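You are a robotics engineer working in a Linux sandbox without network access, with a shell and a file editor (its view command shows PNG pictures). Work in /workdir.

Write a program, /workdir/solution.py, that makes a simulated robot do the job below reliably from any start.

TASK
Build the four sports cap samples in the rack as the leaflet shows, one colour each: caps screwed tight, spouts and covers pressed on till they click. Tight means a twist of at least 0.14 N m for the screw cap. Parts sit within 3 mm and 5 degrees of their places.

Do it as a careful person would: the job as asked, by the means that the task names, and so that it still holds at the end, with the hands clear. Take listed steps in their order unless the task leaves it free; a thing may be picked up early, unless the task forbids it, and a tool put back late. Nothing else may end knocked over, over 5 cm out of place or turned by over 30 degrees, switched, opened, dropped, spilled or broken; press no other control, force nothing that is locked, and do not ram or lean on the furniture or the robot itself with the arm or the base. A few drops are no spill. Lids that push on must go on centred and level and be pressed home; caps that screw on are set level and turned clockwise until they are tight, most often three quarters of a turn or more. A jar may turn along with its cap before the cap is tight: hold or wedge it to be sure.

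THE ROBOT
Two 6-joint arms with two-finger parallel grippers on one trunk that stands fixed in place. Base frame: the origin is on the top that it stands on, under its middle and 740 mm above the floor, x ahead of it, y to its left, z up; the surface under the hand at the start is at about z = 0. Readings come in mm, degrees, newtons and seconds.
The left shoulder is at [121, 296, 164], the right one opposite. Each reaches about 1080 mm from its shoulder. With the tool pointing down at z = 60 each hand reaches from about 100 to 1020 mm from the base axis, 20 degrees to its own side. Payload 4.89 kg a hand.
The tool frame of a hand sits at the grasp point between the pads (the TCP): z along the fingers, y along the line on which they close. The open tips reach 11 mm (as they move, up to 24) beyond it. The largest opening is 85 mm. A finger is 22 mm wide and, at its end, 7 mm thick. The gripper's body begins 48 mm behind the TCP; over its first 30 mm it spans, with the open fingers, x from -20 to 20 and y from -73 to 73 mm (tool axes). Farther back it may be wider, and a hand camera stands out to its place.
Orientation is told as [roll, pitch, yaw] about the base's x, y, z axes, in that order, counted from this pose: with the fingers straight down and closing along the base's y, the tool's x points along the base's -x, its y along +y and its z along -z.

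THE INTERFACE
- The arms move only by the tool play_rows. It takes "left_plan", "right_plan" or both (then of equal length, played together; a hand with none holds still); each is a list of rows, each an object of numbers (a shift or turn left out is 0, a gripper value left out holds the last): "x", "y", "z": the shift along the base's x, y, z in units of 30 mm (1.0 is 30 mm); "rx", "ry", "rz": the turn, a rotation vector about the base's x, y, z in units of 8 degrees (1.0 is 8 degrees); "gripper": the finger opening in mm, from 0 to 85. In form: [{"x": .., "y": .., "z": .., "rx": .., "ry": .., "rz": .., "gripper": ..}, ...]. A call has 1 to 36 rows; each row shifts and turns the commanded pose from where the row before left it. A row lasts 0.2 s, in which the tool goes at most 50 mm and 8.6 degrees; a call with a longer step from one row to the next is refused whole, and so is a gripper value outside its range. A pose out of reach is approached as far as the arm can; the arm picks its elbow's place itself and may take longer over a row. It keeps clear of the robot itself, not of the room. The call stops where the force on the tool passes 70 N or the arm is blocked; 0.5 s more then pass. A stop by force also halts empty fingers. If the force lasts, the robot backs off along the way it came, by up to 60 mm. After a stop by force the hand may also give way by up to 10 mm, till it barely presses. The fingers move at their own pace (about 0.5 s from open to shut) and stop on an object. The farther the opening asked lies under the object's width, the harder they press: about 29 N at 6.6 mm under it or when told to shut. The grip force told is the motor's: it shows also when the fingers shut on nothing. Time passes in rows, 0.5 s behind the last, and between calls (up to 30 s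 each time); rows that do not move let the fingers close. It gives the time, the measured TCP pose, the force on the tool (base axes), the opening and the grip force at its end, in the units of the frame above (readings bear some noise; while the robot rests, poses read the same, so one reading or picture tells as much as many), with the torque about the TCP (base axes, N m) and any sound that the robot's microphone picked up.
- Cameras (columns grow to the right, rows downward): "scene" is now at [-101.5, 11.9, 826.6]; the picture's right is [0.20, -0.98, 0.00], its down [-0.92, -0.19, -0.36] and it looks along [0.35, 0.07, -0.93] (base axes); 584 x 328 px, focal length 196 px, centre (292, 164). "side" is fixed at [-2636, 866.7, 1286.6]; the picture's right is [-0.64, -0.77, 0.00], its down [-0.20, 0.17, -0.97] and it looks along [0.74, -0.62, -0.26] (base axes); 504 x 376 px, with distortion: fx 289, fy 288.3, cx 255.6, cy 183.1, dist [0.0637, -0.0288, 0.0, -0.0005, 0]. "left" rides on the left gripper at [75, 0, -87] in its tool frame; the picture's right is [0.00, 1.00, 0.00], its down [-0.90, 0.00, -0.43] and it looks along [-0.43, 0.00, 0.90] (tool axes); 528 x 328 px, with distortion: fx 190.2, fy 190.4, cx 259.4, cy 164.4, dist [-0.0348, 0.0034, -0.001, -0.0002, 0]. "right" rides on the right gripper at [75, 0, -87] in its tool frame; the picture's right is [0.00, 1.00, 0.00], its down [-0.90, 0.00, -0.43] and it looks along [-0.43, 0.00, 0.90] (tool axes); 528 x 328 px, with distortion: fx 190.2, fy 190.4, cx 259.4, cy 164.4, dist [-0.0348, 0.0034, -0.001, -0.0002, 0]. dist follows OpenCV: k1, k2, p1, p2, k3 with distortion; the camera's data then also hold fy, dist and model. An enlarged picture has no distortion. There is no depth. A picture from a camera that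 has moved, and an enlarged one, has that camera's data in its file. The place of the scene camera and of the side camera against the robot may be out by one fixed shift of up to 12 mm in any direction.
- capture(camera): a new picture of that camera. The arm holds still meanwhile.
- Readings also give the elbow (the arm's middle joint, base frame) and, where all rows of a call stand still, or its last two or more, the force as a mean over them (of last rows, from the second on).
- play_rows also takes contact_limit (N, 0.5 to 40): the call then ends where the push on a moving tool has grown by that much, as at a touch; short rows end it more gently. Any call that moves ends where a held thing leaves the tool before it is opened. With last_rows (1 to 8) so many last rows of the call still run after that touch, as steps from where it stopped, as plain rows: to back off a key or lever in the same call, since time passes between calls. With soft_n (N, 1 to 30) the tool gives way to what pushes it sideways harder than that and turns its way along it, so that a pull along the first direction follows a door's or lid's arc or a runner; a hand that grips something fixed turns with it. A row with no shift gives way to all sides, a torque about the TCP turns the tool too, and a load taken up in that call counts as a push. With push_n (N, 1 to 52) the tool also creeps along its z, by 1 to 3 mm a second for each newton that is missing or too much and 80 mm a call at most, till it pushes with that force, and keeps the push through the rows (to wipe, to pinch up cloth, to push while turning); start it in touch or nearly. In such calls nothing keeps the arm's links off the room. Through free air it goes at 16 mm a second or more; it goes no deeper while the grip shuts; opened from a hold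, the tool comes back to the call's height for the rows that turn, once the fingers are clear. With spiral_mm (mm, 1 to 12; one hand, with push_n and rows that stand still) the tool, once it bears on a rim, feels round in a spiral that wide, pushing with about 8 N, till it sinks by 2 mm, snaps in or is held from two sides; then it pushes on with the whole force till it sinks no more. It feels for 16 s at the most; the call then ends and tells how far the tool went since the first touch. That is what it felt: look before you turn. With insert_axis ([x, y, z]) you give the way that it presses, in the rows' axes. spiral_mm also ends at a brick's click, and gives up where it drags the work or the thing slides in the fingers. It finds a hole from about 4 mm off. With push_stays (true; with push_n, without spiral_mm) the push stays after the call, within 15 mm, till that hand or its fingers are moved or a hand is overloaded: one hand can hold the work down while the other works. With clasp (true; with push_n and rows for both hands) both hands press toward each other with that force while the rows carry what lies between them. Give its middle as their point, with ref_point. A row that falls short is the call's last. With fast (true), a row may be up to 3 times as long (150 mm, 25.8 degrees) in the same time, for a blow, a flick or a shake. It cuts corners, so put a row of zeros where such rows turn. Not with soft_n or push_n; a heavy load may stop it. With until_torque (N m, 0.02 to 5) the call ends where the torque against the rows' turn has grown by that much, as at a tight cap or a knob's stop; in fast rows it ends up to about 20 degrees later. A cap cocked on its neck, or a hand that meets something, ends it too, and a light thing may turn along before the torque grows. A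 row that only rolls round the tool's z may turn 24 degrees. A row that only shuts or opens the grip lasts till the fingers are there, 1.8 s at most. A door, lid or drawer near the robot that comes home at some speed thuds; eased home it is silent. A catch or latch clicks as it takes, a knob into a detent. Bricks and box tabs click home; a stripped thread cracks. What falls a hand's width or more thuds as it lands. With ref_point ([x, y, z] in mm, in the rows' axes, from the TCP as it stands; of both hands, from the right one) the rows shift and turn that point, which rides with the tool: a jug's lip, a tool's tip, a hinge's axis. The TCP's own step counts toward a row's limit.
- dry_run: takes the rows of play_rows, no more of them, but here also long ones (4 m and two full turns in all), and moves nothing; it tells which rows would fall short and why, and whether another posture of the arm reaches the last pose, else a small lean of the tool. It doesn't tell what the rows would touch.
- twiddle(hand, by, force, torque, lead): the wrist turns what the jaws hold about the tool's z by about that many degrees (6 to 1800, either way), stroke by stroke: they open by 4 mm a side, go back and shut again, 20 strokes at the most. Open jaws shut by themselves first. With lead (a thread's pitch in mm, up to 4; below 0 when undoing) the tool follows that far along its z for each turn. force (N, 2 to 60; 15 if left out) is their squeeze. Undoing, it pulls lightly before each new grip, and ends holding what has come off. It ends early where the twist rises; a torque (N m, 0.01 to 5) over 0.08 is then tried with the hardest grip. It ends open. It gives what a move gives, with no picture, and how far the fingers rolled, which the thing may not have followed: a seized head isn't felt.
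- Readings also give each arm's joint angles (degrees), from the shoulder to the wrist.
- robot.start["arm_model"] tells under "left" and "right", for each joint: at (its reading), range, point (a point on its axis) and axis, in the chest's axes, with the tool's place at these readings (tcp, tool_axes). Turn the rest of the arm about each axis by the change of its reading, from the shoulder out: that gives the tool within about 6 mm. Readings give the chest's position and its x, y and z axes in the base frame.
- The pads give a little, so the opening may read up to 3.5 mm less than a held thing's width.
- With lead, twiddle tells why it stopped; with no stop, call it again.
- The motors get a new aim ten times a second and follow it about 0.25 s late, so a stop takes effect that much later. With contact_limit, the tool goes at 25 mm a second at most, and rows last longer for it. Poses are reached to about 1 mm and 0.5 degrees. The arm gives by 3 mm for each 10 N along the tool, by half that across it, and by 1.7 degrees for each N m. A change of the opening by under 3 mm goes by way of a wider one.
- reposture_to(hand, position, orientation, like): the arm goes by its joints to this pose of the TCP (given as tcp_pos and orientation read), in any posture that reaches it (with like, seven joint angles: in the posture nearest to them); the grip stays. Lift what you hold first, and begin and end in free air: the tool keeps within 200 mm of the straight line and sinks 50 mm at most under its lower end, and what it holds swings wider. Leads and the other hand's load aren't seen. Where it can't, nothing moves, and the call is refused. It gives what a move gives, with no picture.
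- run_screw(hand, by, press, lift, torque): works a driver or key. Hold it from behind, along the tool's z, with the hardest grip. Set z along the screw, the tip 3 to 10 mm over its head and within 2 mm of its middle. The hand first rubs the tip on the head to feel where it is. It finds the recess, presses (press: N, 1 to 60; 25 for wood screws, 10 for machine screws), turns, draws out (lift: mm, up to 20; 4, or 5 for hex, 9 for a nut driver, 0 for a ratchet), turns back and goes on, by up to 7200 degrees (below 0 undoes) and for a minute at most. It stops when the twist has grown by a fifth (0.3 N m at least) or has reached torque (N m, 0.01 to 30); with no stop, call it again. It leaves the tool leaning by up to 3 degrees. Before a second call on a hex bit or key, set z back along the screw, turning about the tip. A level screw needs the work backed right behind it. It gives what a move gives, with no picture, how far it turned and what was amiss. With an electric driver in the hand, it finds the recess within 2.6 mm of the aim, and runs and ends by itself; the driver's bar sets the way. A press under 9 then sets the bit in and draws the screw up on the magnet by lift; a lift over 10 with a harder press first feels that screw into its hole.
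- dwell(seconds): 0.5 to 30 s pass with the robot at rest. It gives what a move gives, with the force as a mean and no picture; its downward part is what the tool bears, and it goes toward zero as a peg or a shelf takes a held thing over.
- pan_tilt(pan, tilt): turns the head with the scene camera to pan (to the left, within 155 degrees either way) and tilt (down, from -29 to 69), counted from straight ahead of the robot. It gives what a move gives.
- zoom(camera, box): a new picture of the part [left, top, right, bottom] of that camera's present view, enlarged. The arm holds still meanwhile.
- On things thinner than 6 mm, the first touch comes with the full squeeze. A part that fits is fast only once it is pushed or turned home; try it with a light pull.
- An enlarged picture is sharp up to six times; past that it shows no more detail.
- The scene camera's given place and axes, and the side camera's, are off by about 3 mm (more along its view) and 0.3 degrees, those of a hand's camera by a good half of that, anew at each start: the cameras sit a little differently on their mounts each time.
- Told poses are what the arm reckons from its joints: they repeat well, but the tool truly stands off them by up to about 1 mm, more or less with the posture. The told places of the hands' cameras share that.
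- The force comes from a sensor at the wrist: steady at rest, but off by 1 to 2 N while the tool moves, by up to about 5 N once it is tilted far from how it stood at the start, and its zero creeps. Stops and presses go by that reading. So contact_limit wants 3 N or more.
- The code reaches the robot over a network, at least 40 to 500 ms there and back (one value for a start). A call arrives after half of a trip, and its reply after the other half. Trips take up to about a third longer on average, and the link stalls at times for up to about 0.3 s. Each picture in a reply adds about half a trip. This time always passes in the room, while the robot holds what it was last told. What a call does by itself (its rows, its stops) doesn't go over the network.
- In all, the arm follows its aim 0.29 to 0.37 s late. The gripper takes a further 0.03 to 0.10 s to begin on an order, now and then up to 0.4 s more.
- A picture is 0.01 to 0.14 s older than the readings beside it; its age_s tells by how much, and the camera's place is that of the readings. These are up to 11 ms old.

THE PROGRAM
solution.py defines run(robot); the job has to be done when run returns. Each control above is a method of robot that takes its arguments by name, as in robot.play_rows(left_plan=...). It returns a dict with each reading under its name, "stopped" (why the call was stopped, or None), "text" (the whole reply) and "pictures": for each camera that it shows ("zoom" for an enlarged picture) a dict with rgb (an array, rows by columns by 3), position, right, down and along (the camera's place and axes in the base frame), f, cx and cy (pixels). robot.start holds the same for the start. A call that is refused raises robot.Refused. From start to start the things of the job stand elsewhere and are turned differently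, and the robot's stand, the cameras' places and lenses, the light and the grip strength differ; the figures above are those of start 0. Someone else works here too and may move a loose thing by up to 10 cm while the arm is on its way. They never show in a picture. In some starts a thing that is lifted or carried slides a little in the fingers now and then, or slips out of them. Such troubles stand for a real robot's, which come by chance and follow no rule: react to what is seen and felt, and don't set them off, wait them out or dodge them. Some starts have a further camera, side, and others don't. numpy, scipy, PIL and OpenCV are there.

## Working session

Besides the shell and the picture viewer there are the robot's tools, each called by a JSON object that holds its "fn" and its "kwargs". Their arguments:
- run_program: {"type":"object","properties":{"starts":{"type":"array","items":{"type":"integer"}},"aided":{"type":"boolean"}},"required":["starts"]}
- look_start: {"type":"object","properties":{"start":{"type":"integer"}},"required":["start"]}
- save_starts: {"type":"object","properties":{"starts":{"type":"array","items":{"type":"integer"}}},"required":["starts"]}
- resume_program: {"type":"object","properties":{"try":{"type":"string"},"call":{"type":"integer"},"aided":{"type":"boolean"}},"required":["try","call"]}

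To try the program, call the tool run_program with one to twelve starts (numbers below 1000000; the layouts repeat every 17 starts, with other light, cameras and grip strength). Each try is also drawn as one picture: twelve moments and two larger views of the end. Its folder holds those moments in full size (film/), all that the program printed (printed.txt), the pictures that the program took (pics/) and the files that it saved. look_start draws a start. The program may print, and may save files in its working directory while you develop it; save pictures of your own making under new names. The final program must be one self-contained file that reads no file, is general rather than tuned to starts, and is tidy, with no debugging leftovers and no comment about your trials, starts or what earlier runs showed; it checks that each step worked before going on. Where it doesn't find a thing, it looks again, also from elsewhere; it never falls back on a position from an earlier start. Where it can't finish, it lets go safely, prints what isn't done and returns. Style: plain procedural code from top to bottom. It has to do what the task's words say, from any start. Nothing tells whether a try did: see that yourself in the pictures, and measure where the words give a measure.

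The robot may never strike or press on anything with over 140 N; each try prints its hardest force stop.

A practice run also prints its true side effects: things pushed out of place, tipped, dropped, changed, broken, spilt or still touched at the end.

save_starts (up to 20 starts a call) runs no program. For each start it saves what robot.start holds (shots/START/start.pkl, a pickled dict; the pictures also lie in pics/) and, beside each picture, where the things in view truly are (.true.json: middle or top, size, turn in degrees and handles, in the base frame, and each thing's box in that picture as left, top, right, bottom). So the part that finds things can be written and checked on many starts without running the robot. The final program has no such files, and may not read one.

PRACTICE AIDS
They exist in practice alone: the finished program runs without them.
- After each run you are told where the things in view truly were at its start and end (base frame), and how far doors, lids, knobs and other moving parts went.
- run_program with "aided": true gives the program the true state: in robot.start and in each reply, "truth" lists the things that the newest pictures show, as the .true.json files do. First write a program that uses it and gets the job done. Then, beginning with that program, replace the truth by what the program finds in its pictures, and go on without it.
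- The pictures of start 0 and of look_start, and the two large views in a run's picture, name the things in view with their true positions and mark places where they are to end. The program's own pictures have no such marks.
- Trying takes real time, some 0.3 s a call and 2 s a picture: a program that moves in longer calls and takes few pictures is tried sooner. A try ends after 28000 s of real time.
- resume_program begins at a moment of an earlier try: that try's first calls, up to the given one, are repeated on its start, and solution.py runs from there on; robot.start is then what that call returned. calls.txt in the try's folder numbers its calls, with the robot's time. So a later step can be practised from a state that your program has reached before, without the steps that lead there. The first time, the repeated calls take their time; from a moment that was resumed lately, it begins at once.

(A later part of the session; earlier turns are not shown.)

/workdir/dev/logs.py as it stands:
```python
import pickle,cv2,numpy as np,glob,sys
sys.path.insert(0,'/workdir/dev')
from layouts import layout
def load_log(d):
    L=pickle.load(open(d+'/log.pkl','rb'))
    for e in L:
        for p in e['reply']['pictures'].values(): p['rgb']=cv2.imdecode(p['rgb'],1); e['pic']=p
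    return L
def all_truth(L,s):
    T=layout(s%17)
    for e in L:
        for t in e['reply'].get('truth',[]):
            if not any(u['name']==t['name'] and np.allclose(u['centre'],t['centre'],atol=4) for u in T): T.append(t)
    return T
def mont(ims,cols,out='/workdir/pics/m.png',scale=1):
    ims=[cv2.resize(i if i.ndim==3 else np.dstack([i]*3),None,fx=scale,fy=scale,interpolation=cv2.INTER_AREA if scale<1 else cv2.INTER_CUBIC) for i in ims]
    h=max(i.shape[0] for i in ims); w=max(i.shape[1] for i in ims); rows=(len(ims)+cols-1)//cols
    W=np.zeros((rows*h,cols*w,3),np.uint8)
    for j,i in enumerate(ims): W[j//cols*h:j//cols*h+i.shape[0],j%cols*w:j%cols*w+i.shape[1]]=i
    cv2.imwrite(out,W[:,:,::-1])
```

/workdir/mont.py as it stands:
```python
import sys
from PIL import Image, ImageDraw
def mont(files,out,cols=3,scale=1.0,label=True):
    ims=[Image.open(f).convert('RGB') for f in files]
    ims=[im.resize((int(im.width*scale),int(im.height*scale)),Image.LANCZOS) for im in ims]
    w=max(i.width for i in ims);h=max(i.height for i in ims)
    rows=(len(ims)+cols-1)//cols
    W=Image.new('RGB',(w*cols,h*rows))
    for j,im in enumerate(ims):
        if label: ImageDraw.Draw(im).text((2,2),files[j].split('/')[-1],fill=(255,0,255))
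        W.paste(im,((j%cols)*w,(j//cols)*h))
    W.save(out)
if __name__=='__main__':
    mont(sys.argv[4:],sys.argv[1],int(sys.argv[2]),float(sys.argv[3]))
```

{"fn": "run_program", "kwargs": {"starts": [612,613,614,615,616,617,618,619,620,621,622,623]}}

```text
start 612: the program ran to its end; ended at 1056 s after 492 calls; force stops 0; side effects: none; picture: runs/044_start612/film.png
truly, at the start (base frame, mm): sample rack middle [118.0, 186.0, 21.0], turned -13.0 degrees; preform middle [270.0, 347.0, 24.0], turned -105.0 degrees; preform middle [257.0, 298.0, 24.0], turned -105.0 degrees; preform middle [283.0, 396.0, 24.0], turned -105.0 degrees; screw cap middle [386.0, -98.0, 17.0], turned 77.0 degrees; dust cover middle [272.0, 45.0, 12.0], turned -68.0 degrees; screw cap middle [222.0, -347.0, 17.0], turned -154.0 degrees; spout middle [385.0, 57.0, 9.0], turned -61.0 degrees; dust cover middle [181.0, -78.0, 12.0], turned -126.0 degrees; screw cap middle [257.0, -34.0, 17.0], turned 123.0 degrees; dust cover middle [43.0, -107.0, 12.0], turned -49.0 degrees; screw cap middle [386.0, -232.0, 17.0], turned 17.0 degrees; dust cover middle [104.0, -61.0, 12.0], turned -7.0 degrees; leaflet middle [596.0, 73.0, 133.0], turned -94.0 degrees
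truly, at the end (base frame, mm): sample rack middle [116.0, 187.0, 21.0], turned -13.0 degrees; preform middle [20.0, 209.0, 55.0], turned -55.0 degrees; preform middle [84.0, 194.0, 55.0], turned -66.0 degrees; preform middle [149.0, 181.0, 55.0], turned 76.0 degrees; screw cap middle [20.0, 209.0, 102.0], turned -149.0 degrees; dust cover middle [20.0, 209.0, 116.0], turned 8.0 degrees; screw cap middle [84.0, 194.0, 102.0], turned -15.0 degrees; dust cover middle [84.0, 194.0, 116.0], turned 12.0 degrees; screw cap middle [149.0, 181.0, 102.0], turned -137.0 degrees; dust cover middle [149.0, 181.0, 116.0], turned 179.0 degrees; dust cover middle [213.0, 165.0, 116.0], turned -40.0 degrees
All four samples are built.

start 613: the program ran to its end; ended at 983 s after 468 calls; force stops 0; side effects: none; picture: runs/044_start613/film.png
truly, at the start (base frame, mm): sample rack middle [195.0, 134.0, 21.0], turned -17.0 degrees; preform middle [260.0, 346.0, 24.0], turned -105.0 degrees; preform middle [287.0, 443.0, 24.0], turned -105.0 degrees; preform middle [247.0, 297.0, 24.0], turned -105.0 degrees; preform middle [274.0, 395.0, 24.0], turned -105.0 degrees; dust cover middle [383.0, -366.0, 12.0], turned 70.0 degrees; dust cover middle [494.0, -227.0, 12.0], turned 121.0 degrees; screw cap middle [415.0, 108.0, 17.0], turned -101.0 degrees; dust cover middle [354.0, -182.0, 12.0], turned 133.0 degrees; leaflet middle [627.0, 67.0, 133.0], turned -92.0 degrees; preform cradle middle [268.0, 370.0, 12.0], turned -105.0 degrees
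truly, at the end (base frame, mm): sample rack middle [191.0, 136.0, 21.0], turned -17.0 degrees; preform middle [160.0, 146.0, 55.0], turned -144.0 degrees; preform middle [222.0, 126.0, 55.0], turned 116.0 degrees; preform middle [286.0, 107.0, 55.0], turned 146.0 degrees; screw cap middle [160.0, 146.0, 102.0], turned 38.0 degrees; dust cover middle [160.0, 146.0, 116.0], turned -18.0 degrees; screw cap middle [222.0, 126.0, 102.0], turned 167.0 degrees; dust cover middle [222.0, 126.0, 116.0], turned -95.0 degrees; screw cap middle [286.0, 107.0, 102.0], turned -80.0 degrees; dust cover middle [286.0, 107.0, 116.0], turned 165.0 degrees
All four samples are built.

start 614: the program ran to its end; ended at 883 s after 461 calls; force stops 0; side effects: none; picture: runs/044_start614/film.png
truly, at the start (base frame, mm): sample rack middle [255.0, 128.0, 21.0], turned 100.0 degrees; preform middle [260.0, 403.0, 24.0], turned -101.0 degrees; preform middle [251.0, 354.0, 24.0], turned -101.0 degrees; screw cap middle [176.0, -64.0, 17.0], turned -126.0 degrees; spout middle [384.0, -39.0, 9.0], turned -28.0 degrees; dust cover middle [168.0, 130.0, 12.0], turned 54.0 degrees; screw cap middle [342.0, -145.0, 17.0], turned -17.0 degrees; spout middle [80.0, 138.0, 9.0], turned -82.0 degrees; dust cover middle [336.0, 155.0, 12.0], turned 175.0 degrees; screw cap middle [367.0, 94.0, 17.0], turned -154.0 degrees; spout middle [81.0, -41.0, 9.0], turned 44.0 degrees; dust cover middle [193.0, -133.0, 12.0], turned 153.0 degrees; screw cap middle [329.0, -69.0, 17.0], turned -32.0 degrees; spout middle [340.0, 7.0, 9.0], turned 103.0 degrees; dust cover middle [301.0, -270.0, 12.0], turned 119.0 degrees; leaflet middle [573.0, 115.0, 133.0], turned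 -96.0 degrees
truly, at the end (base frame, mm): sample rack middle [256.0, 129.0, 21.0], turned 100.0 degrees; preform middle [273.0, 32.0, 55.0], turned 86.0 degrees; preform middle [262.0, 97.0, 55.0], turned 111.0 degrees; preform middle [250.0, 161.0, 55.0], turned 142.0 degrees; preform middle [238.0, 226.0, 55.0], turned 138.0 degrees; screw cap middle [273.0, 32.0, 102.0], turned 3.0 degrees; dust cover middle [273.0, 32.0, 116.0], turned 123.0 degrees; screw cap middle [262.0, 96.0, 102.0], turned -60.0 degrees; dust cover middle [262.0, 96.0, 116.0], turned 116.0 degrees; screw cap middle [250.0, 161.0, 102.0], turned -32.0 degrees; dust cover middle [250.0, 161.0, 116.0], turned 74.0 degrees; screw cap middle [238.0, 226.0, 102.0], turned 131.0 degrees; dust cover middle [238.0, 226.0, 116.0], turned 170.0 degrees
blue cap: the fingers did not get it
blue cap: things are not where they were
All four samples are built.

start 615: the program ran to its end; ended at 1054 s after 507 calls; force stops 0; side effects: none; picture: runs/044_start615/film.png
truly, at the start (base frame, mm): sample rack middle [359.0, 180.0, 21.0], turned -111.0 degrees; preform middle [256.0, 462.0, 24.0], turned -69.0 degrees; preform middle [220.0, 556.0, 24.0], turned -69.0 degrees; preform middle [273.0, 415.0, 24.0], turned -69.0 degrees; preform middle [238.0, 510.0, 24.0], turned -69.0 degrees; dust cover middle [136.0, 184.0, 12.0], turned -151.0 degrees; screw cap middle [40.0, 85.0, 17.0], turned 4.0 degrees; dust cover middle [353.0, -120.0, 12.0], turned -49.0 degrees; spout middle [478.0, -148.0, 9.0], turned 9.0 degrees; screw cap middle [342.0, -64.0, 17.0], turned -7.0 degrees; dust cover middle [426.0, -92.0, 12.0], turned -68.0 degrees; leaflet middle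 [613.0, 133.0, 133.0], turned -90.0 degrees; preform cradle middle [248.0, 486.0, 12.0], turned -69.0 degrees
truly, at the end (base frame, mm): sample rack middle [359.0, 180.0, 21.0], turned -111.0 degrees; preform middle [395.0, 272.0, 55.0], turned -8.0 degrees; preform middle [371.0, 210.0, 55.0], turned -176.0 degrees; preform middle [347.0, 149.0, 55.0], turned 168.0 degrees; preform middle [323.0, 87.0, 55.0], turned 26.0 degrees; screw cap middle [395.0, 272.0, 102.0], turned 28.0 degrees; dust cover middle [395.0, 272.0, 116.0], turned 97.0 degrees; screw cap middle [371.0, 210.0, 102.0], turned 23.0 degrees; dust cover middle [371.0, 210.0, 116.0], turned -20.0 degrees; screw cap middle [323.0, 87.0, 102.0], turned 132.0 degrees
red cap: the fingers did not get it
red cap: things are not where they were
All four samples are built.

start 616: the program ran to its end; ended at 1300 s after 597 calls; force stops 0; side effects: none; picture: runs/044_start616/film.png
truly, at the start (base frame, mm): sample rack middle [300.0, 0.0, 21.0], turned -90.0 degrees; preform middle [334.0, 301.0, 24.0], turned -86.0 degrees; preform middle [326.0, 402.0, 24.0], turned -86.0 degrees; preform middle [338.0, 251.0, 24.0], turned -86.0 degrees; preform middle [330.0, 352.0, 24.0], turned -86.0 degrees; screw cap middle [273.0, -390.0, 17.0], turned 83.0 degrees; spout middle [287.0, -441.0, 9.0], turned 75.0 degrees; dust cover middle [392.0, -36.0, 12.0], turned 179.0 degrees; screw cap middle [162.0, -112.0, 17.0], turned 166.0 degrees; screw cap middle [295.0, -269.0, 17.0], turned -122.0 degrees; dust cover middle [220.0, 59.0, 12.0], turned 144.0 degrees; screw cap middle [217.0, -201.0, 17.0], turned 47.0 degrees; spout middle [288.0, -202.0, 9.0], turned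 6.0 degrees; dust cover middle [350.0, -326.0, 12.0], turned 66.0 degrees; leaflet middle [580.0, 8.0, 133.0], turned -80.0 degrees
truly, at the end (base frame, mm): sample rack middle [300.0, -1.0, 21.0], turned -90.0 degrees; preform middle [299.0, 97.0, 55.0], turned 38.0 degrees; preform middle [299.0, 32.0, 55.0], turned 72.0 degrees; preform middle [300.0, -35.0, 55.0], turned 167.0 degrees; preform middle [299.0, -100.0, 55.0], turned 72.0 degrees; screw cap middle [299.0, 97.0, 102.0], turned 105.0 degrees; dust cover middle [299.0, 97.0, 116.0], turned 108.0 degrees; screw cap middle [299.0, 31.0, 102.0], turned -140.0 degrees; dust cover middle [299.0, 31.0, 116.0], turned -5.0 degrees; screw cap middle [300.0, -35.0, 102.0], turned 16.0 degrees; dust cover middle [300.0, -35.0, 116.0], turned -167.0 degrees; screw cap middle [299.0, -100.0, 102.0], turned 83.0 degrees; dust cover middle [299.0, -100.0, 116.0], turned -74.0 degrees
survey: the rack or the leaflet is not to be seen
survey: the rack or the leaflet is not to be seen
blue spout: the fingers did not get it
blue spout: things are not where they were
All four samples are built.

start 617: the program ran to its end; ended at 940 s after 443 calls; force stops 0; side effects: none; picture: runs/044_start617/film.png
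truly, at the start (base frame, mm): sample rack middle [287.0, 176.0, 21.0], turned 84.0 degrees; preform middle [278.0, 430.0, 24.0], turned -79.0 degrees; preform middle [259.0, 529.0, 24.0], turned -79.0 degrees; preform middle [288.0, 381.0, 24.0], turned -79.0 degrees; preform middle [269.0, 480.0, 24.0], turned -79.0 degrees; screw cap middle [370.0, 14.0, 17.0], turned 22.0 degrees; spout middle [405.0, -107.0, 9.0], turned 13.0 degrees; screw cap middle [311.0, -171.0, 17.0], turned 163.0 degrees; dust cover middle [345.0, -75.0, 12.0], turned -155.0 degrees; spout middle [305.0, -121.0, 9.0], turned -79.0 degrees; dust cover middle [382.0, 176.0, 12.0], turned -49.0 degrees; dust cover middle [450.0, 147.0, 12.0], turned -59.0 degrees; leaflet middle [614.0, 228.0, 133.0], turned -85.0 degrees; preform cradle middle [275.0, 456.0, 12.0], turned -79.0 degrees
truly, at the end (base frame, mm): sample rack middle [287.0, 177.0, 21.0], turned 83.0 degrees; preform middle [276.0, 78.0, 55.0], turned 70.0 degrees; preform middle [284.0, 144.0, 55.0], turned 127.0 degrees; preform middle [291.0, 210.0, 55.0], turned 160.0 degrees; preform middle [298.0, 274.0, 55.0], turned 160.0 degrees; screw cap middle [276.0, 78.0, 102.0], turned 30.0 degrees; spout middle [276.0, 78.0, 113.0], turned 46.0 degrees; dust cover middle [276.0, 78.0, 116.0], turned 56.0 degrees; screw cap middle [284.0, 144.0, 102.0], turned -66.0 degrees; dust cover middle [284.0, 144.0, 116.0], turned -82.0 degrees; screw cap middle [291.0, 210.0, 102.0], turned -57.0 degrees; spout middle [291.0, 210.0, 113.0], turned -165.0 degrees; dust cover middle [291.0, 210.0, 116.0], turned -5.0 degrees; dust cover middle [298.0, 274.0, 116.0], turned 54.0 degrees
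All four samples are built.

start 618: the program ran to its end; ended at 1015 s after 482 calls; force stops 0; side effects: none; picture: runs/044_start618/film.png
truly, at the start (base frame, mm): sample rack middle [413.0, 169.0, 21.0], turned 88.0 degrees; dust cover middle [339.0, -250.0, 12.0], turned -17.0 degrees; dust cover middle [361.0, -83.0, 12.0], turned -167.0 degrees; screw cap middle [330.0, 173.0, 17.0], turned -42.0 degrees; dust cover middle [410.0, -468.0, 12.0], turned 54.0 degrees; dust cover middle [383.0, -183.0, 12.0], turned 171.0 degrees; leaflet middle [579.0, -105.0, 133.0], turned -84.0 degrees; preform cradle middle [192.0, 182.0, 12.0], turned -59.0 degrees
truly, at the end (base frame, mm): sample rack middle [412.0, 169.0, 21.0], turned 88.0 degrees; preform middle [408.0, 70.0, 55.0], turned -15.0 degrees; preform middle [411.0, 135.0, 55.0], turned 3.0 degrees; preform middle [414.0, 202.0, 55.0], turned 13.0 degrees; preform middle [416.0, 268.0, 55.0], turned -163.0 degrees; screw cap middle [408.0, 70.0, 102.0], turned 36.0 degrees; screw cap middle [411.0, 135.0, 102.0], turned 5.0 degrees; dust cover middle [411.0, 135.0, 116.0], turned -179.0 degrees; screw cap middle [414.0, 202.0, 102.0], turned -125.0 degrees; dust cover middle [414.0, 202.0, 116.0], turned -57.0 degrees; screw cap middle [416.0, 268.0, 102.0], turned -51.0 degrees; dust cover middle [416.0, 268.0, 116.0], turned 69.0 degrees
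All four samples are built.

start 619: the program ran to its end; ended at 1077 s after 471 calls; force stops 0; side effects: none; picture: runs/044_start619/film.png
truly, at the start (base frame, mm): sample rack middle [243.0, 203.0, 21.0], turned 7.0 degrees; preform middle [420.0, 387.0, 24.0], turned -73.0 degrees; preform middle [391.0, 484.0, 24.0], turned -73.0 degrees; preform middle [434.0, 340.0, 24.0], turned -73.0 degrees; preform middle [405.0, 436.0, 24.0], turned -73.0 degrees; screw cap middle [374.0, 116.0, 17.0], turned -6.0 degrees; spout middle [169.0, -339.0, 9.0], turned -154.0 degrees; dust cover middle [421.0, 246.0, 12.0], turned -83.0 degrees; screw cap middle [154.0, -101.0, 17.0], turned 54.0 degrees; dust cover middle [50.0, -211.0, 12.0], turned 16.0 degrees; screw cap middle [330.0, 45.0, 17.0], turned 68.0 degrees; spout middle [522.0, -19.0, 9.0], turned 97.0 degrees; dust cover middle [148.0, 120.0, 12.0], turned -90.0 degrees; screw cap middle [398.0, -354.0, 17.0], turned -137.0 degrees; spout middle [401.0, -150.0, 9.0], turned -44.0 degrees; dust cover middle [300.0, -12.0, 12.0], turned 63.0 degrees
truly, at the end (base frame, mm): sample rack middle [243.0, 203.0, 21.0], turned 7.0 degrees; preform middle [146.0, 191.0, 55.0], turned -46.0 degrees; preform middle [211.0, 200.0, 55.0], turned 77.0 degrees; preform middle [276.0, 207.0, 55.0], turned 151.0 degrees; preform middle [341.0, 216.0, 55.0], turned 145.0 degrees; screw cap middle [146.0, 191.0, 102.0], turned 87.0 degrees; dust cover middle [146.0, 191.0, 116.0], turned -146.0 degrees; screw cap middle [211.0, 200.0, 102.0], turned 163.0 degrees; dust cover middle [211.0, 200.0, 116.0], turned -76.0 degrees; screw cap middle [276.0, 207.0, 102.0], turned -138.0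 degrees; spout middle [276.0, 207.0, 113.0], turned 55.0 degrees; dust cover middle [276.0, 207.0, 116.0], turned -34.0 degrees; screw cap middle [341.0, 216.0, 102.0], turned 30.0 degrees; spout middle [341.0, 216.0, 113.0], turned -158.0 degrees; dust cover middle [341.0, 216.0, 116.0], turned -170.0 degrees
All four samples are built.

start 620: the program ran to its end; ended at 1044 s after 455 calls; force stops 0; side effects: none; picture: runs/044_start620/film.png
truly, at the start (base frame, mm): sample rack middle [371.0, 213.0, 21.0], turned -37.0 degrees; preform middle [266.0, 428.0, 24.0], turned -58.0 degrees; preform middle [213.0, 514.0, 24.0], turned -58.0 degrees; preform middle [292.0, 385.0, 24.0], turned -58.0 degrees; preform middle [239.0, 471.0, 24.0], turned -58.0 degrees; screw cap middle [172.0, -171.0, 17.0], turned 93.0 degrees; spout middle [411.0, -146.0, 9.0], turned 24.0 degrees; dust cover middle [214.0, 62.0, 12.0], turned -179.0 degrees; screw cap middle [322.0, -22.0, 17.0], turned 7.0 degrees; spout middle [216.0, 106.0, 9.0], turned -4.0 degrees; dust cover middle [42.0, -112.0, 12.0], turned -148.0 degrees; screw cap middle [188.0, 206.0, 17.0], turned 1.0 degrees; spout middle [273.0, -337.0, 9.0], turned 58.0 degrees; dust cover middle [453.0, 29.0, 12.0], turned -7.0 degrees; screw cap middle [160.0, 79.0, 17.0], turned 112.0 degrees; spout middle [190.0, -265.0, 9.0], turned -48.0 degrees
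truly, at the end (base frame, mm): sample rack middle [368.0, 216.0, 21.0], turned -37.0 degrees; preform middle [288.0, 276.0, 55.0], turned 151.0 degrees; preform middle [341.0, 236.0, 55.0], turned 176.0 degrees; preform middle [394.0, 196.0, 55.0], turned -169.0 degrees; preform middle [447.0, 157.0, 55.0], turned 124.0 degrees; screw cap middle [288.0, 276.0, 102.0], turned -90.0 degrees; spout middle [288.0, 276.0, 113.0], turned -83.0 degrees; dust cover middle [288.0, 276.0, 116.0], turned -175.0 degrees; screw cap middle [341.0, 236.0, 102.0], turned 164.0 degrees; dust cover middle [341.0, 236.0, 116.0], turned 55.0 degrees; screw cap middle [394.0, 196.0, 102.0], turned -114.0 degrees; dust cover middle [394.0, 196.0, 116.0], turned 45.0 degrees; screw cap middle [447.0, 157.0, 102.0], turned -147.0 degrees; dust cover middle [447.0, 157.0, 116.0], turned 89.0 degrees
All four samples are built.

start 621: the program ran to its end; ended at 1075 s after 514 calls; force stops 0; side effects: none; picture: runs/044_start621/film.png
truly, at the start (base frame, mm): sample rack middle [310.0, 13.0, 21.0], turned -90.0 degrees; preform middle [277.0, 362.0, 24.0], turned -85.0 degrees; preform middle [269.0, 463.0, 24.0], turned -85.0 degrees; preform middle [281.0, 312.0, 24.0], turned -85.0 degrees; preform middle [273.0, 413.0, 24.0], turned -85.0 degrees; screw cap middle [230.0, -10.0, 17.0], turned 122.0 degrees; spout middle [422.0, -275.0, 9.0], turned -35.0 degrees; dust cover middle [236.0, 119.0, 12.0], turned -124.0 degrees; dust cover middle [222.0, -83.0, 12.0], turned -70.0 degrees; spout middle [377.0, 13.0, 9.0], turned 100.0 degrees; dust cover middle [233.0, -402.0, 12.0], turned 64.0 degrees; screw cap middle [125.0, 43.0, 17.0], turned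 -46.0 degrees; spout middle [351.0, -271.0, 9.0], turned 176.0 degrees; dust cover middle [380.0, -133.0, 12.0], turned 158.0 degrees; leaflet middle [599.0, 122.0, 133.0], turned -82.0 degrees
truly, at the end (base frame, mm): sample rack middle [310.0, 13.0, 21.0], turned -90.0 degrees; preform middle [311.0, 112.0, 55.0], turned 170.0 degrees; preform middle [310.0, 46.0, 55.0], turned 129.0 degrees; preform middle [310.0, -20.0, 55.0], turned -21.0 degrees; preform middle [309.0, -85.0, 55.0], turned -78.0 degrees; screw cap middle [311.0, 112.0, 102.0], turned -14.0 degrees; spout middle [311.0, 112.0, 113.0], turned -164.0 degrees; dust cover middle [311.0, 112.0, 116.0], turned -145.0 degrees; screw cap middle [310.0, 46.0, 102.0], turned 111.0 degrees; dust cover middle [310.0, 46.0, 116.0], turned -1.0 degrees; screw cap middle [310.0, -20.0, 102.0], turned -122.0 degrees; spout middle [310.0, -20.0, 113.0], turned 71.0 degrees; dust cover middle [310.0, -20.0, 116.0], turned -160.0 degrees; screw cap middle [309.0, -85.0, 102.0], turned -59.0 degrees; spout middle [309.0, -85.0, 113.0], turned 76.0 degrees; dust cover middle [309.0, -85.0, 116.0], turned -163.0 degrees
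red preform: stopped in row 14 (left hand): the held thing left the tool; the commanded pose is now the measured one
blue cap: the fingers did not get it
blue cap: things are not where they were
All four samples are built.

start 622: the program ran to its end; ended at 982 s after 447 calls; force stops 0; side effects: none; picture: runs/044_start622/film.png
truly, at the start (base frame, mm): sample rack middle [285.0, 13.0, 21.0], turned 86.0 degrees; screw cap middle [566.0, -234.0, 17.0], turned -75.0 degrees; spout middle [294.0, -184.0, 9.0], turned -71.0 degrees; dust cover middle [483.0, -87.0, 12.0], turned 19.0 degrees; screw cap middle [309.0, -375.0, 17.0], turned -66.0 degrees; spout middle [443.0, 78.0, 9.0], turned 36.0 degrees; dust cover middle [448.0, -265.0, 12.0], turned -157.0 degrees; screw cap middle [370.0, -61.0, 17.0], turned -170.0 degrees; spout middle [384.0, 99.0, 9.0], turned -33.0 degrees; dust cover middle [404.0, 0.0, 12.0], turned 156.0 degrees; dust cover middle [448.0, -325.0, 12.0], turned -157.0 degrees; leaflet middle [635.0, 89.0, 133.0], turned -88.0 degrees
truly, at the end (base frame, mm): sample rack middle [284.0, 12.0, 21.0], turned 86.0 degrees; preform middle [282.0, -21.0, 55.0], turned 128.0 degrees; preform middle [286.0, 45.0, 55.0], turned 166.0 degrees; preform middle [290.0, 111.0, 55.0], turned 166.0 degrees; screw cap middle [277.0, -87.0, 102.0], turned -110.0 degrees; dust cover middle [277.0, -87.0, 116.0], turned 54.0 degrees; screw cap middle [282.0, -21.0, 102.0], turned 77.0 degrees; spout middle [282.0, -21.0, 113.0], turned -27.0 degrees; dust cover middle [282.0, -21.0, 116.0], turned 59.0 degrees; screw cap middle [286.0, 45.0, 102.0], turned -9.0 degrees; dust cover middle [286.0, 45.0, 116.0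], turned -176.0 degrees; screw cap middle [290.0, 110.0, 102.0], turned -124.0 degrees; dust cover middle [290.0, 110.0, 116.0], turned -21.0 degrees
All four samples are built.

start 623: the program ran to its end; ended at 1173 s after 501 calls; force stops 0; side effects: none; picture: runs/044_start623/film.png
truly, at the start (base frame, mm): sample rack middle [263.0, 267.0, 21.0], turned 3.0 degrees; preform middle [354.0, 437.0, 24.0], turned -56.0 degrees; preform middle [297.0, 520.0, 24.0], turned -56.0 degrees; preform middle [382.0, 395.0, 24.0], turned -56.0 degrees; preform middle [325.0, 479.0, 24.0], turned -56.0 degrees; screw cap middle [19.0, -173.0, 17.0], turned -93.0 degrees; spout middle [191.0, -324.0, 9.0], turned 167.0 degrees; dust cover middle [228.0, 138.0, 12.0], turned -131.0 degrees; screw cap middle [417.0, -112.0, 17.0], turned 115.0 degrees; spout middle [279.0, -133.0, 9.0], turned 125.0 degrees; dust cover middle [302.0, 108.0, 12.0], turned 71.0 degrees; screw cap middle [379.0, 134.0, 17.0], turned -45.0 degrees; spout middle [149.0, 47.0, 9.0], turned -137.0 degrees; dust cover middle [363.0, -232.0, 12.0], turned 129.0 degrees; screw cap middle [71.0, -80.0, 17.0], turned 49.0 degrees; spout middle [376.0, 58.0, 9.0], turned -142.0 degrees
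truly, at the end (base frame, mm): sample rack middle [263.0, 267.0, 21.0], turned 3.0 degrees; preform middle [165.0, 262.0, 55.0], turned -45.0 degrees; preform middle [231.0, 265.0, 55.0], turned -69.0 degrees; preform middle [297.0, 269.0, 55.0], turned 128.0 degrees; preform middle [362.0, 273.0, 55.0], turned 78.0 degrees; screw cap middle [165.0, 262.0, 102.0], turned 132.0 degrees; dust cover middle [165.0, 262.0, 116.0], turned -146.0 degrees; screw cap middle [231.0, 265.0, 102.0], turned -123.0 degrees; dust cover middle [231.0, 265.0, 116.0], turned 62.0 degrees; screw cap middle [297.0, 269.0, 102.0], turned 97.0 degrees; dust cover middle [297.0, 269.0, 116.0], turned -88.0 degrees; screw cap middle [362.0, 273.0, 102.0], turned 61.0 degrees; spout middle [362.0, 273.0, 113.0], turned -19.0 degrees; dust cover middle [362.0, 273.0, 116.0], turned 57.0 degrees
All four samples are built.
```

```bash
cd /workdir && cmp solution.py dev/final_044.py && echo same; ls runs/044_start616 runs/044_start616/film runs/044_start616/pics | head -90; cat src/45_look.py
```

```text
same
runs/044_start616:
calls.txt
film
film.png
pics
printed.txt
solution.py

runs/044_start616/film:
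00_0s.png
01_53s.png
02_105s.png
03_171s.png
04_225s.png
05_319s.png
06_414s.png
07_570s.png
08_709s.png
09_982s.png
10_1149s.png
11_1300s.png

runs/044_start616/pics:
000_left.json
000_left.png
000_right.json
000_right.png
000_scene.json
000_scene.png
009_zoom.json
009_zoom.png
013_zoom.json
013_zoom.png
017_zoom.json
017_zoom.png
020_zoom.json
020_zoom.png
029_zoom.json
029_zoom.png
033_zoom.json
033_zoom.png
037_zoom.json
037_zoom.png
041_zoom.json
041_zoom.png
050_zoom.json
050_zoom.png
053_zoom.json
053_zoom.png
057_zoom.json
057_zoom.png
060_zoom.json
060_zoom.png
067_zoom.json
067_zoom.png
071_zoom.json
071_zoom.png
074_zoom.json
074_zoom.png
078_zoom.json
078_zoom.png
086_zoom.json
086_zoom.png
089_zoom.json
089_zoom.png
093_zoom.json
093_zoom.png
096_zoom.json
096_zoom.png
104_zoom.json
104_zoom.png
107_zoom.json
107_zoom.png
110_zoom.json
110_zoom.png
114_zoom.json
114_zoom.png
121_zoom.json
121_zoom.png
124_zoom.json
124_zoom.png
128_zoom.json
128_zoom.png
131_zoom.json
131_zoom.png
138_zoom.json
138_zoom.png
142_zoom.json
142_zoom.png
145_zoom.json
# ---------------------------------------------------------------- looking

def zoom(hand, box):
    must(slide(hand, aim_of(hand)[0]))
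    return prepare(hand, order("zoom", camera=hand, box=[float(edge) for edge in box])["pictures"]["zoom"])


def look(hand, points, margin):
    """An enlarged picture of these points, with a margin in mm around them."""
    lens = state["robot"].start["pictures"][hand]
    size = np.array(np.shape(lens["rgb"])[1::-1], float)
    eye, axes = camera_at(*pose_of(hand), state["mount"][hand])
    seen = (np.atleast_2d(points) - eye) @ axes
    depth = np.maximum(seen[:, 2:], 30)
    low, high = ((lens["cx"], lens["cy"]) + lens["f"] * (seen[:, :2] + side * margin) / depth for side in (-1, 1))
    low, high = np.clip(low.min(0), 0, size), np.clip(high.max(0), 0, size)
    half = size / 2 * np.clip(((high - low) / size).max(), 0.2, 0.9)
    middle = np.clip((low + high) / 2, half + 1, size - half - 1)
    return zoom(hand, np.r_[middle - half, middle + half])


def behind(picture, capsules=()):
    """The picture with the held part and these capsules added to what hides things in it."""
    capsules = list(capsules) + (part_capsules(state["held"]["kind"], *held_pose()) if state["held"] else [])
    if not capsules:
        return picture
    return {**picture, "robot": tuple(np.concatenate(pair) for pair in zip(picture["robot"], beads(capsules)))}


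def view_from(hand, point, height, yaw, leeway):
    """Bring a hand over a point, fingers down, at this yaw, or as near to that as there is room."""
    shifts = [0 * UP] + [60 * heading(angle) for angle in range(0, 360, 60)]
    ways = [(tool_axes(yaw + turn), np.r_[point[:2], height] + shift, 3 * np.linalg.norm(shift) + 1.5 * abs(turn))
            for turn in range(-leeway, leeway + 1, 15) for shift in shifts]
    axes, stops, costs = (np.array(column) for column in zip(*ways))
    best = choose(hand, axes, stops[:, None], 85, load=load_of(hand), costs=costs)
    if best:
        go_to(hand, best[2], 85)
    return best is not None


def view_with_any_hand(point, height, turn):
    """Bring a hand over a point, turned by about this much from how it stands. Gives the hand, or None."""
    for hand in sorted(HANDS, key=is_parked):
        if view_from(hand, point, height, azimuth(-pose_of(hand)[1][:, 0]) + turn, 120):
            return hand
    return None


def missing_parts():
    held = state["held"] and (state["held"]["colour"], state["held"]["kind"])
    return [(colour, kind) for kind in KINDS for colour in COLOURS
            if (colour, kind) not in [*state["loose"], *state["built"], held]]


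def note_parts(pictures):
    """Note the missing parts that these pictures show at places where no other part is known to be."""
    missing = missing_parts()
    known = [middle_of(kind, pose) for (_, kind), pose in state["loose"].items()]
    for colour in [colour for colour in COLOURS if colour in dict(missing)]:
        for kind, pose in find_parts(pictures, colour).items():
            if (colour, kind) in missing and all(np.linalg.norm(middle_of(kind, pose) - at) > 16 for at in known):
                state["loose"][colour, kind] = pose


def survey():
    """Look over the whole bench, and once more from other places if something is still missing."""
    pictures = []
    for places in SURVEYS:
        for hand, x, y, yaw in places:
            posture = inverse(hand, [x, y, SURVEY_HEIGHT], tool_axes(yaw))[0]
            if can_swing_to(hand, posture[0]):
                go_to(hand, posture, 85)
                pictures.append(behind(zoom(hand, SURVEY_BOX)))
        if "leaflet" not in state["boxes"]:
            find_leaflet(pictures)
        if "rack" not in state["boxes"]:
            find_rack(pictures)
        if state["slots"] or "cradle" not in state["boxes"]:
            find_cradle(pictures)
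        note_parts(pictures)
        if len(state["boxes"]) == 3 and not missing_parts():
            break
    if "rack" not in state["boxes"] or "leaflet" not in state["boxes"]:
        raise Trouble("the rack or the leaflet is not to be seen")
    state["floor"] = TRAVEL_FLOOR


def lose_rack():
    del state["boxes"]["rack"]
    raise Trouble("the rack is not where it was")


def calibrate(hand):
    """Fit the camera's seat on the hand together with the rack's place, from views at different turns."""
    pictures = []
    for turn in (90, 180, 270, 0):
        centre = on_rack(state["rack"], 0, 0, RACK_SIZE[2])
        if len(pictures) < 3 and view_from(hand, centre, 220, state["rack"][2] + turn, 15):
            pictures.append(behind(look(hand, centre, 100), sample_capsules()))

    def model(values):
        seats = [dict(zip(("eye", "axes"), camera_at(*picture["tool"], values[3:]))) for picture in pictures]
        return [({**picture, **seat}, *rack_edges(values[:3])) for picture, seat in zip(pictures, seats)]

    values = np.r_[state["rack"], state["mount"][hand]]
    if len(pictures) > 1:
        # A camera that sits off its told place shifts the rack in each view by an offset that turns with the hand.
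        places = np.array([fit_rack([picture], state["rack"], (9, 9, 2))[0] for picture in pictures])
        rows = np.concatenate([np.c_[np.eye(2), -picture["tool"][1][:2, :2]] for picture in pictures])
        x, y, *offset = np.linalg.lstsq(rows, places[:, :2].ravel(), rcond=None)[0]
        spread = (7, 7, 2, 2, 2, 3, 0.3, 0.3, 0.3)
        guesses = [np.r_[x, y, places[:, 2].mean(), values[3:5] + offset, values[5:]], values]
        fits = [fit_edges(model, fit_edges(model, guess, spread, 3)[0], spread) for guess in guesses]
        values, met = max(fits, key=lambda fit: fit[1])
        print('calibrate', hand, len(pictures), (values[3:] - state["mount"][hand]).round(2), round(met, 2))  #DEV
        if met < 0.55:
            lose_rack()
    set_rack(values[:3])
    state["mount"][hand] = values[3:]
    state["calibrated"].add(hand)


def check_rack(picture):
    """Follow the rack's small shifts."""
    rack, met = fit_rack([behind(picture, sample_capsules())], state["rack"], (6, 6, 2))
    print('  rack', (rack - state["rack"]).round(1), round(met, 2), end='')  #DEV
    if met < 0.4:
        lose_rack()
    set_rack(rack)


def fit_sample(picture, colour, kind, seated=True):
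    """A sample's axis and the height of its uppermost part's foot, or None if that part is not of this kind."""
    pivot, picture = hole_of(colour, PIVOT), behind(picture)

    def model(values):
        axis = unit(np.r_[values[:2], 70.0])
        foot = pivot + (SEAT[kind] + values[2] - PIVOT) * axis
        points, directions, visible = part_edges(kind, foot, axis, picture["eye"])
        return [(picture, points, directions, visible & (points[:, 2] > 70))]

    if seated:
        values, met = fit_edges(model, np.zeros(3), (5.5, 5.5, 0.5), 2)
    else:
        values, met = max((fit_edges(model, (0, 0, z), (5.5, 5.5, 4), 3) for z in (0, 7)), key=lambda fit: fit[1])
    print('  sample', values.round(1), round(met, 2), end='')  #DEV
    return (unit(np.r_[values[:2], 70.0]), SEAT[kind] + values[2]) if met > 0.53 else None


def see_sample(hand, colour, kind):
    picture = look(hand, [hole_of(colour, RACK_SIZE[2]), hole_of(colour, SEAT[kind] + length_of(kind))], 35)
    check_rack(picture)
    return fit_sample(picture, colour, kind, False)


def check_held(picture):
    """Measure how the part sits in the fingers. Gives how far it has slid; no end, if it cannot be made out."""
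    held, (tcp, axes) = state["held"], picture["tool"]
    height = GRIP_HEIGHT[held["kind"]]

    def pose(values):
        axis = rot([0, 1, 0], values[2]) @ held["axis"]
        return held["foot"] + [values[0], values[3], values[1]] + height * (held["axis"] - axis), axis

    def model(values):
        foot, axis = pose(values)
        return [(picture, *part_edges(held["kind"], tcp + axes @ foot, axes @ axis, picture["eye"]))]

    def worth(fit):
        return fit[1] - 0.015 * np.linalg.norm(fit[0][:3])

    fits = [fit_edges(model, np.zeros(4), (1, 1, 1, 0.5), search) for search in (0, 3)]
    if max(map(worth, fits)) < 0.72:
        fits += [fit_edges(model, (x, z, turn, 0), (2.5, 2.5, 4, 0.5), 3)
                 for x in (-5, 0, 5) for z in (-5, 0, 5) for turn in (-8, 0, 8)]
    values, met = max(fits, key=worth)
    print('  held', values.round(1), round(met, 2), len(fits), end='')  #DEV
    if met < 0.45:
        return np.inf
    held["foot"], held["axis"] = pose(values)
    return np.linalg.norm(values[:3] * [1, 1, 0.5])
```

View /workdir/runs/044_start616/film.png

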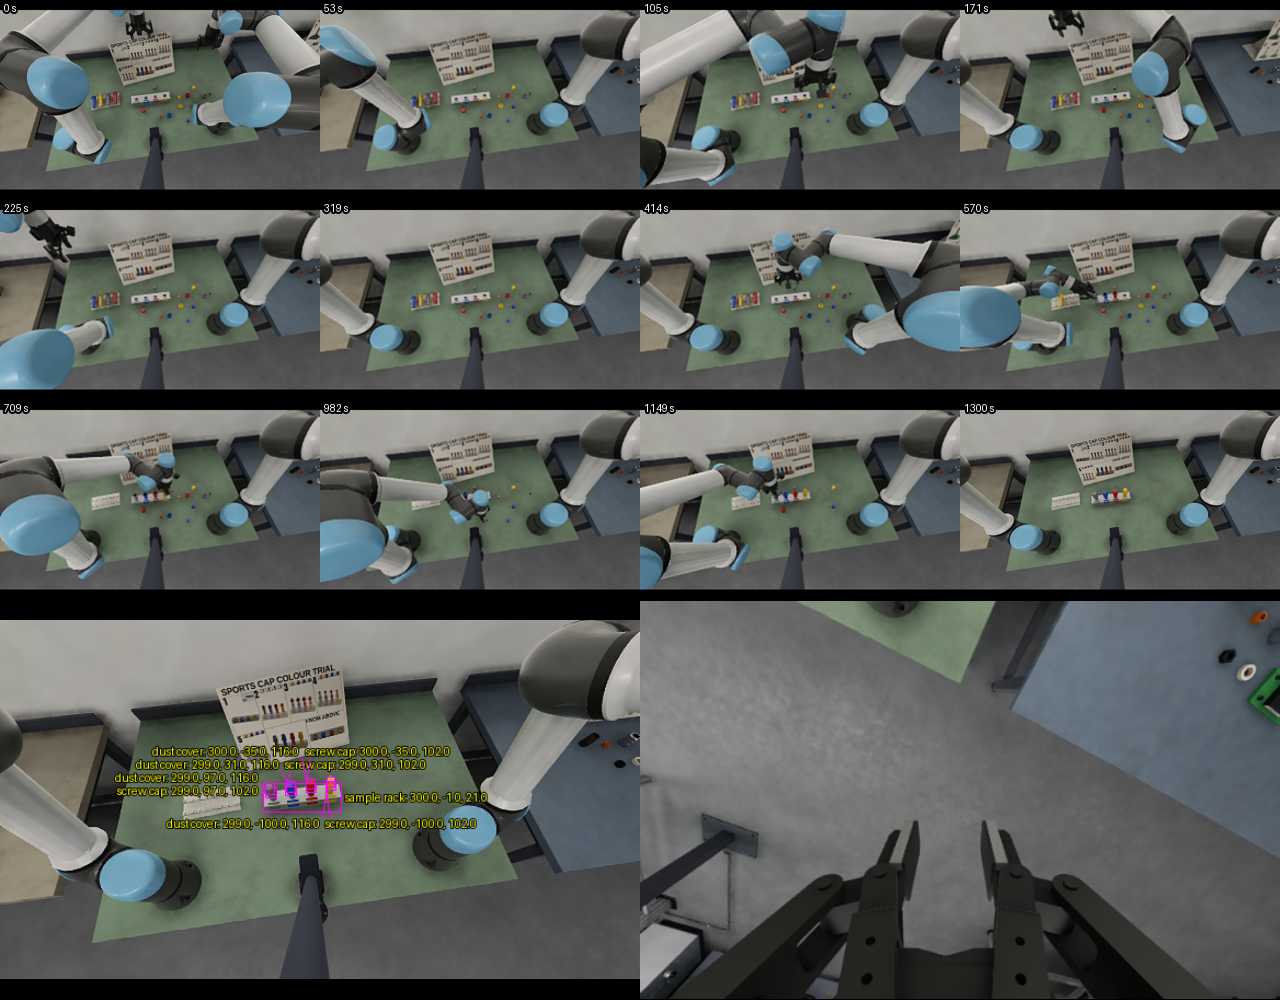

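```bash
cd /workdir && cat dev/t_survey.py; cat dev/vis.py; head -c 1500 runs/044_start616/calls.txt; cat runs/044_start616/pics/009_zoom.json; python3 mont.py /tmp/m616.png 3 0.8 $(ls runs/044_start616/pics/*_zoom.png | head -12)
```

```text
import sys,time,copy,json; sys.path.insert(0,'/workdir/dev')
from vis import *
import multiprocessing as mp
NM={'screw cap':'cap','spout':'spout','dust cover':'cover','preform':'preform'}
def one(d):
    L=pickle.load(open(d+'/log.pkl','rb')); S=[]
    for e in L:
        if e['tag'][1]!='survey': break
        S.append(e)
    T=all_truth(L[:len(S)+3],int(d.split('start')[1])); old=len(L[len(S)]['state']['loose'])
    state.update(copy.deepcopy(S[0]['state'])); pics=[]; t=time.time()
    for e in S[:6]:
        p0=e['reply']['pictures']['zoom']; pics.append(P(dict(e,pic=dict(p0,rgb=cv2.imdecode(p0['rgb'],1)))))
    find_leaflet(pics); find_rack(pics); find_cradle(pics); t1=time.time(); note_parts(pics); bad=[]
    for (c,k),po in state['loose'].items():
        m=middle_of(k,po); u=min((u for u in T if u['name'] in NM),key=lambda u:np.linalg.norm(m-u['centre']))
        if NM[u['name']]!=k or np.linalg.norm(m-u['centre'])>9 or (k!='preform' and po[1][2]<.99): bad.append((c,k,m.round().tolist(),round(po[1][2],1),u['name'],round(np.linalg.norm(m-u['centre']))))
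    return '%s npic %d old %d new %d boxes %d t %.0f+%.0f missing %s bad %s'%(d[5:],len(S),old,len(state['loose']),len(state['boxes']),t1-t,time.time()-t1,missing_parts(),bad)
for r in mp.Pool(2).imap(one,sorted(sum((glob.glob('runs/'+a+'*') for a in sys.argv[1:]),[]))): print(r,flush=True)
import sys; sys.path.insert(0,'/workdir/dev')
from logs import *
import os
for f in sorted(os.listdir('/workdir/src')):
    if f.endswith('.py'): exec(compile(open('/workdir/src/'+f).read(),f,'exec'))
NOM=np.r_[75,0,-87,Rotation.from_matrix(np.array([[0,1,0],[-0.9028,0,-0.4301],[-0.4301,0,0.9028]]).T).as_rotvec(degrees=True)]
state['mount']={h:NOM.copy() for h in HANDS}
def P(e):
    state['readings']=e['readings']; p=prepare(e['hand'],e['pic']); p['rgb']=e['pic']['rgb']; p['truth']=e['reply'].get('truth'); return p
def overlay(pic,edges,scale=2,im=None,col=(255,0,255)):
    if im is None: im=cv2.resize(pic['rgb'],None,fx=scale,fy=scale,interpolation=cv2.INTER_CUBIC)
    pts,_,vis=edges; px=project(pic,pts); vis=vis&~hidden(pic['eye'],pts,pic['robot'])
    for x,y in (px[vis]+.5)*scale-.5: cv2.circle(im,(int(x*8),int(y*8)),7,col,-1,cv2.LINE_AA,3)
    return im
def crop(im,pic,P3,r,scale):
    x,y=((project(pic,P3)+.5)*scale).astype(int); im=cv2.copyMakeBorder(im,r,r,r,r,0); return im[y:y+2*r,x:x+2*r]
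1 1.3 s play_rows
2 2.4 s play_rows
3 10.4 s play_rows
4 13.7 s play_rows
5 17.2 s play_rows
6 18.2 s play_rows
7 18.3 s zoom
8 23.4 s play_rows
9 24.3 s play_rows
10 24.4 s zoom
11 27.5 s play_rows
12 28.4 s play_rows
13 28.6 s zoom
14 32.2 s play_rows
15 33.1 s play_rows
16 33.2 s zoom
17 41.3 s play_rows
18 45.4 s play_rows
19 53.4 s play_rows
20 59.3 s play_rows
21 60.2 s play_rows
22 60.4 s zoom
23 67.0 s play_rows
24 67.9 s play_rows
25 68.0 s zoom
26 99.8 s play_rows
27 100.8 s play_rows
28 100.9 s zoom
29 105.3 s play_rows
30 106.2 s play_rows
31 106.4 s zoom
32 114.4 s play_rows
33 117.5 s play_rows
34 126.4 s play_rows
35 133.2 s play_rows
36 134.1 s play_rows
37 134.2 s zoom
38 137.6 s play_rows
39 138.6 s play_rows
40 138.7 s zoom
41 142.3 s play_rows
42 143.2 s play_rows
43 143.4 s zoom
44 147.0 s play_rows
45 147.9 s play_rows
46 148.0 s zoom
47 159.6 s play_rows
48 161.3 s play_rows
49 163.4 s play_rows
50 165.2 s play_rows
51 166.1 s play_rows
52 166.2 s zoom
53 171.3 s play_rows
54 172.2 s play_rows
55 172.3 s zoom
56 175.4 s play_rows
57 176.3 s play_rows
58 176.4 s zoom
59 180.0 s play_rows
60 181.0 s play_rows
61 181.1 s zoom
62 189.1 s play_rows
63 193.2 s play_rows
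64 201.4 s play_rows
65 207.3 s play_rows
66 208.2 s play_rows
67 208.3 s zoom
68 215.0 s play_rows
69 215.9 s play_rows
70 216.0 s zoom
71 224.9 s play_rows
72 225.8 s play_rows
73 226.0 s zoom
74 230.4 s play_rows
75 231.3 s play_rows
76 231.4 s zoom
77 239.5 s play_rows
78 242.6 s play_rows{"position": [399.5, -326.1, 487.6], "right": [1.0, -0.0038, -0.0026], "down": [-0.0023, -0.9043, 0.427], "along": [-0.0039, -0.427, -0.9043], "f": 332.0, "cx": 262.5, "cy": 299.5, "age_s": 0.073}
```

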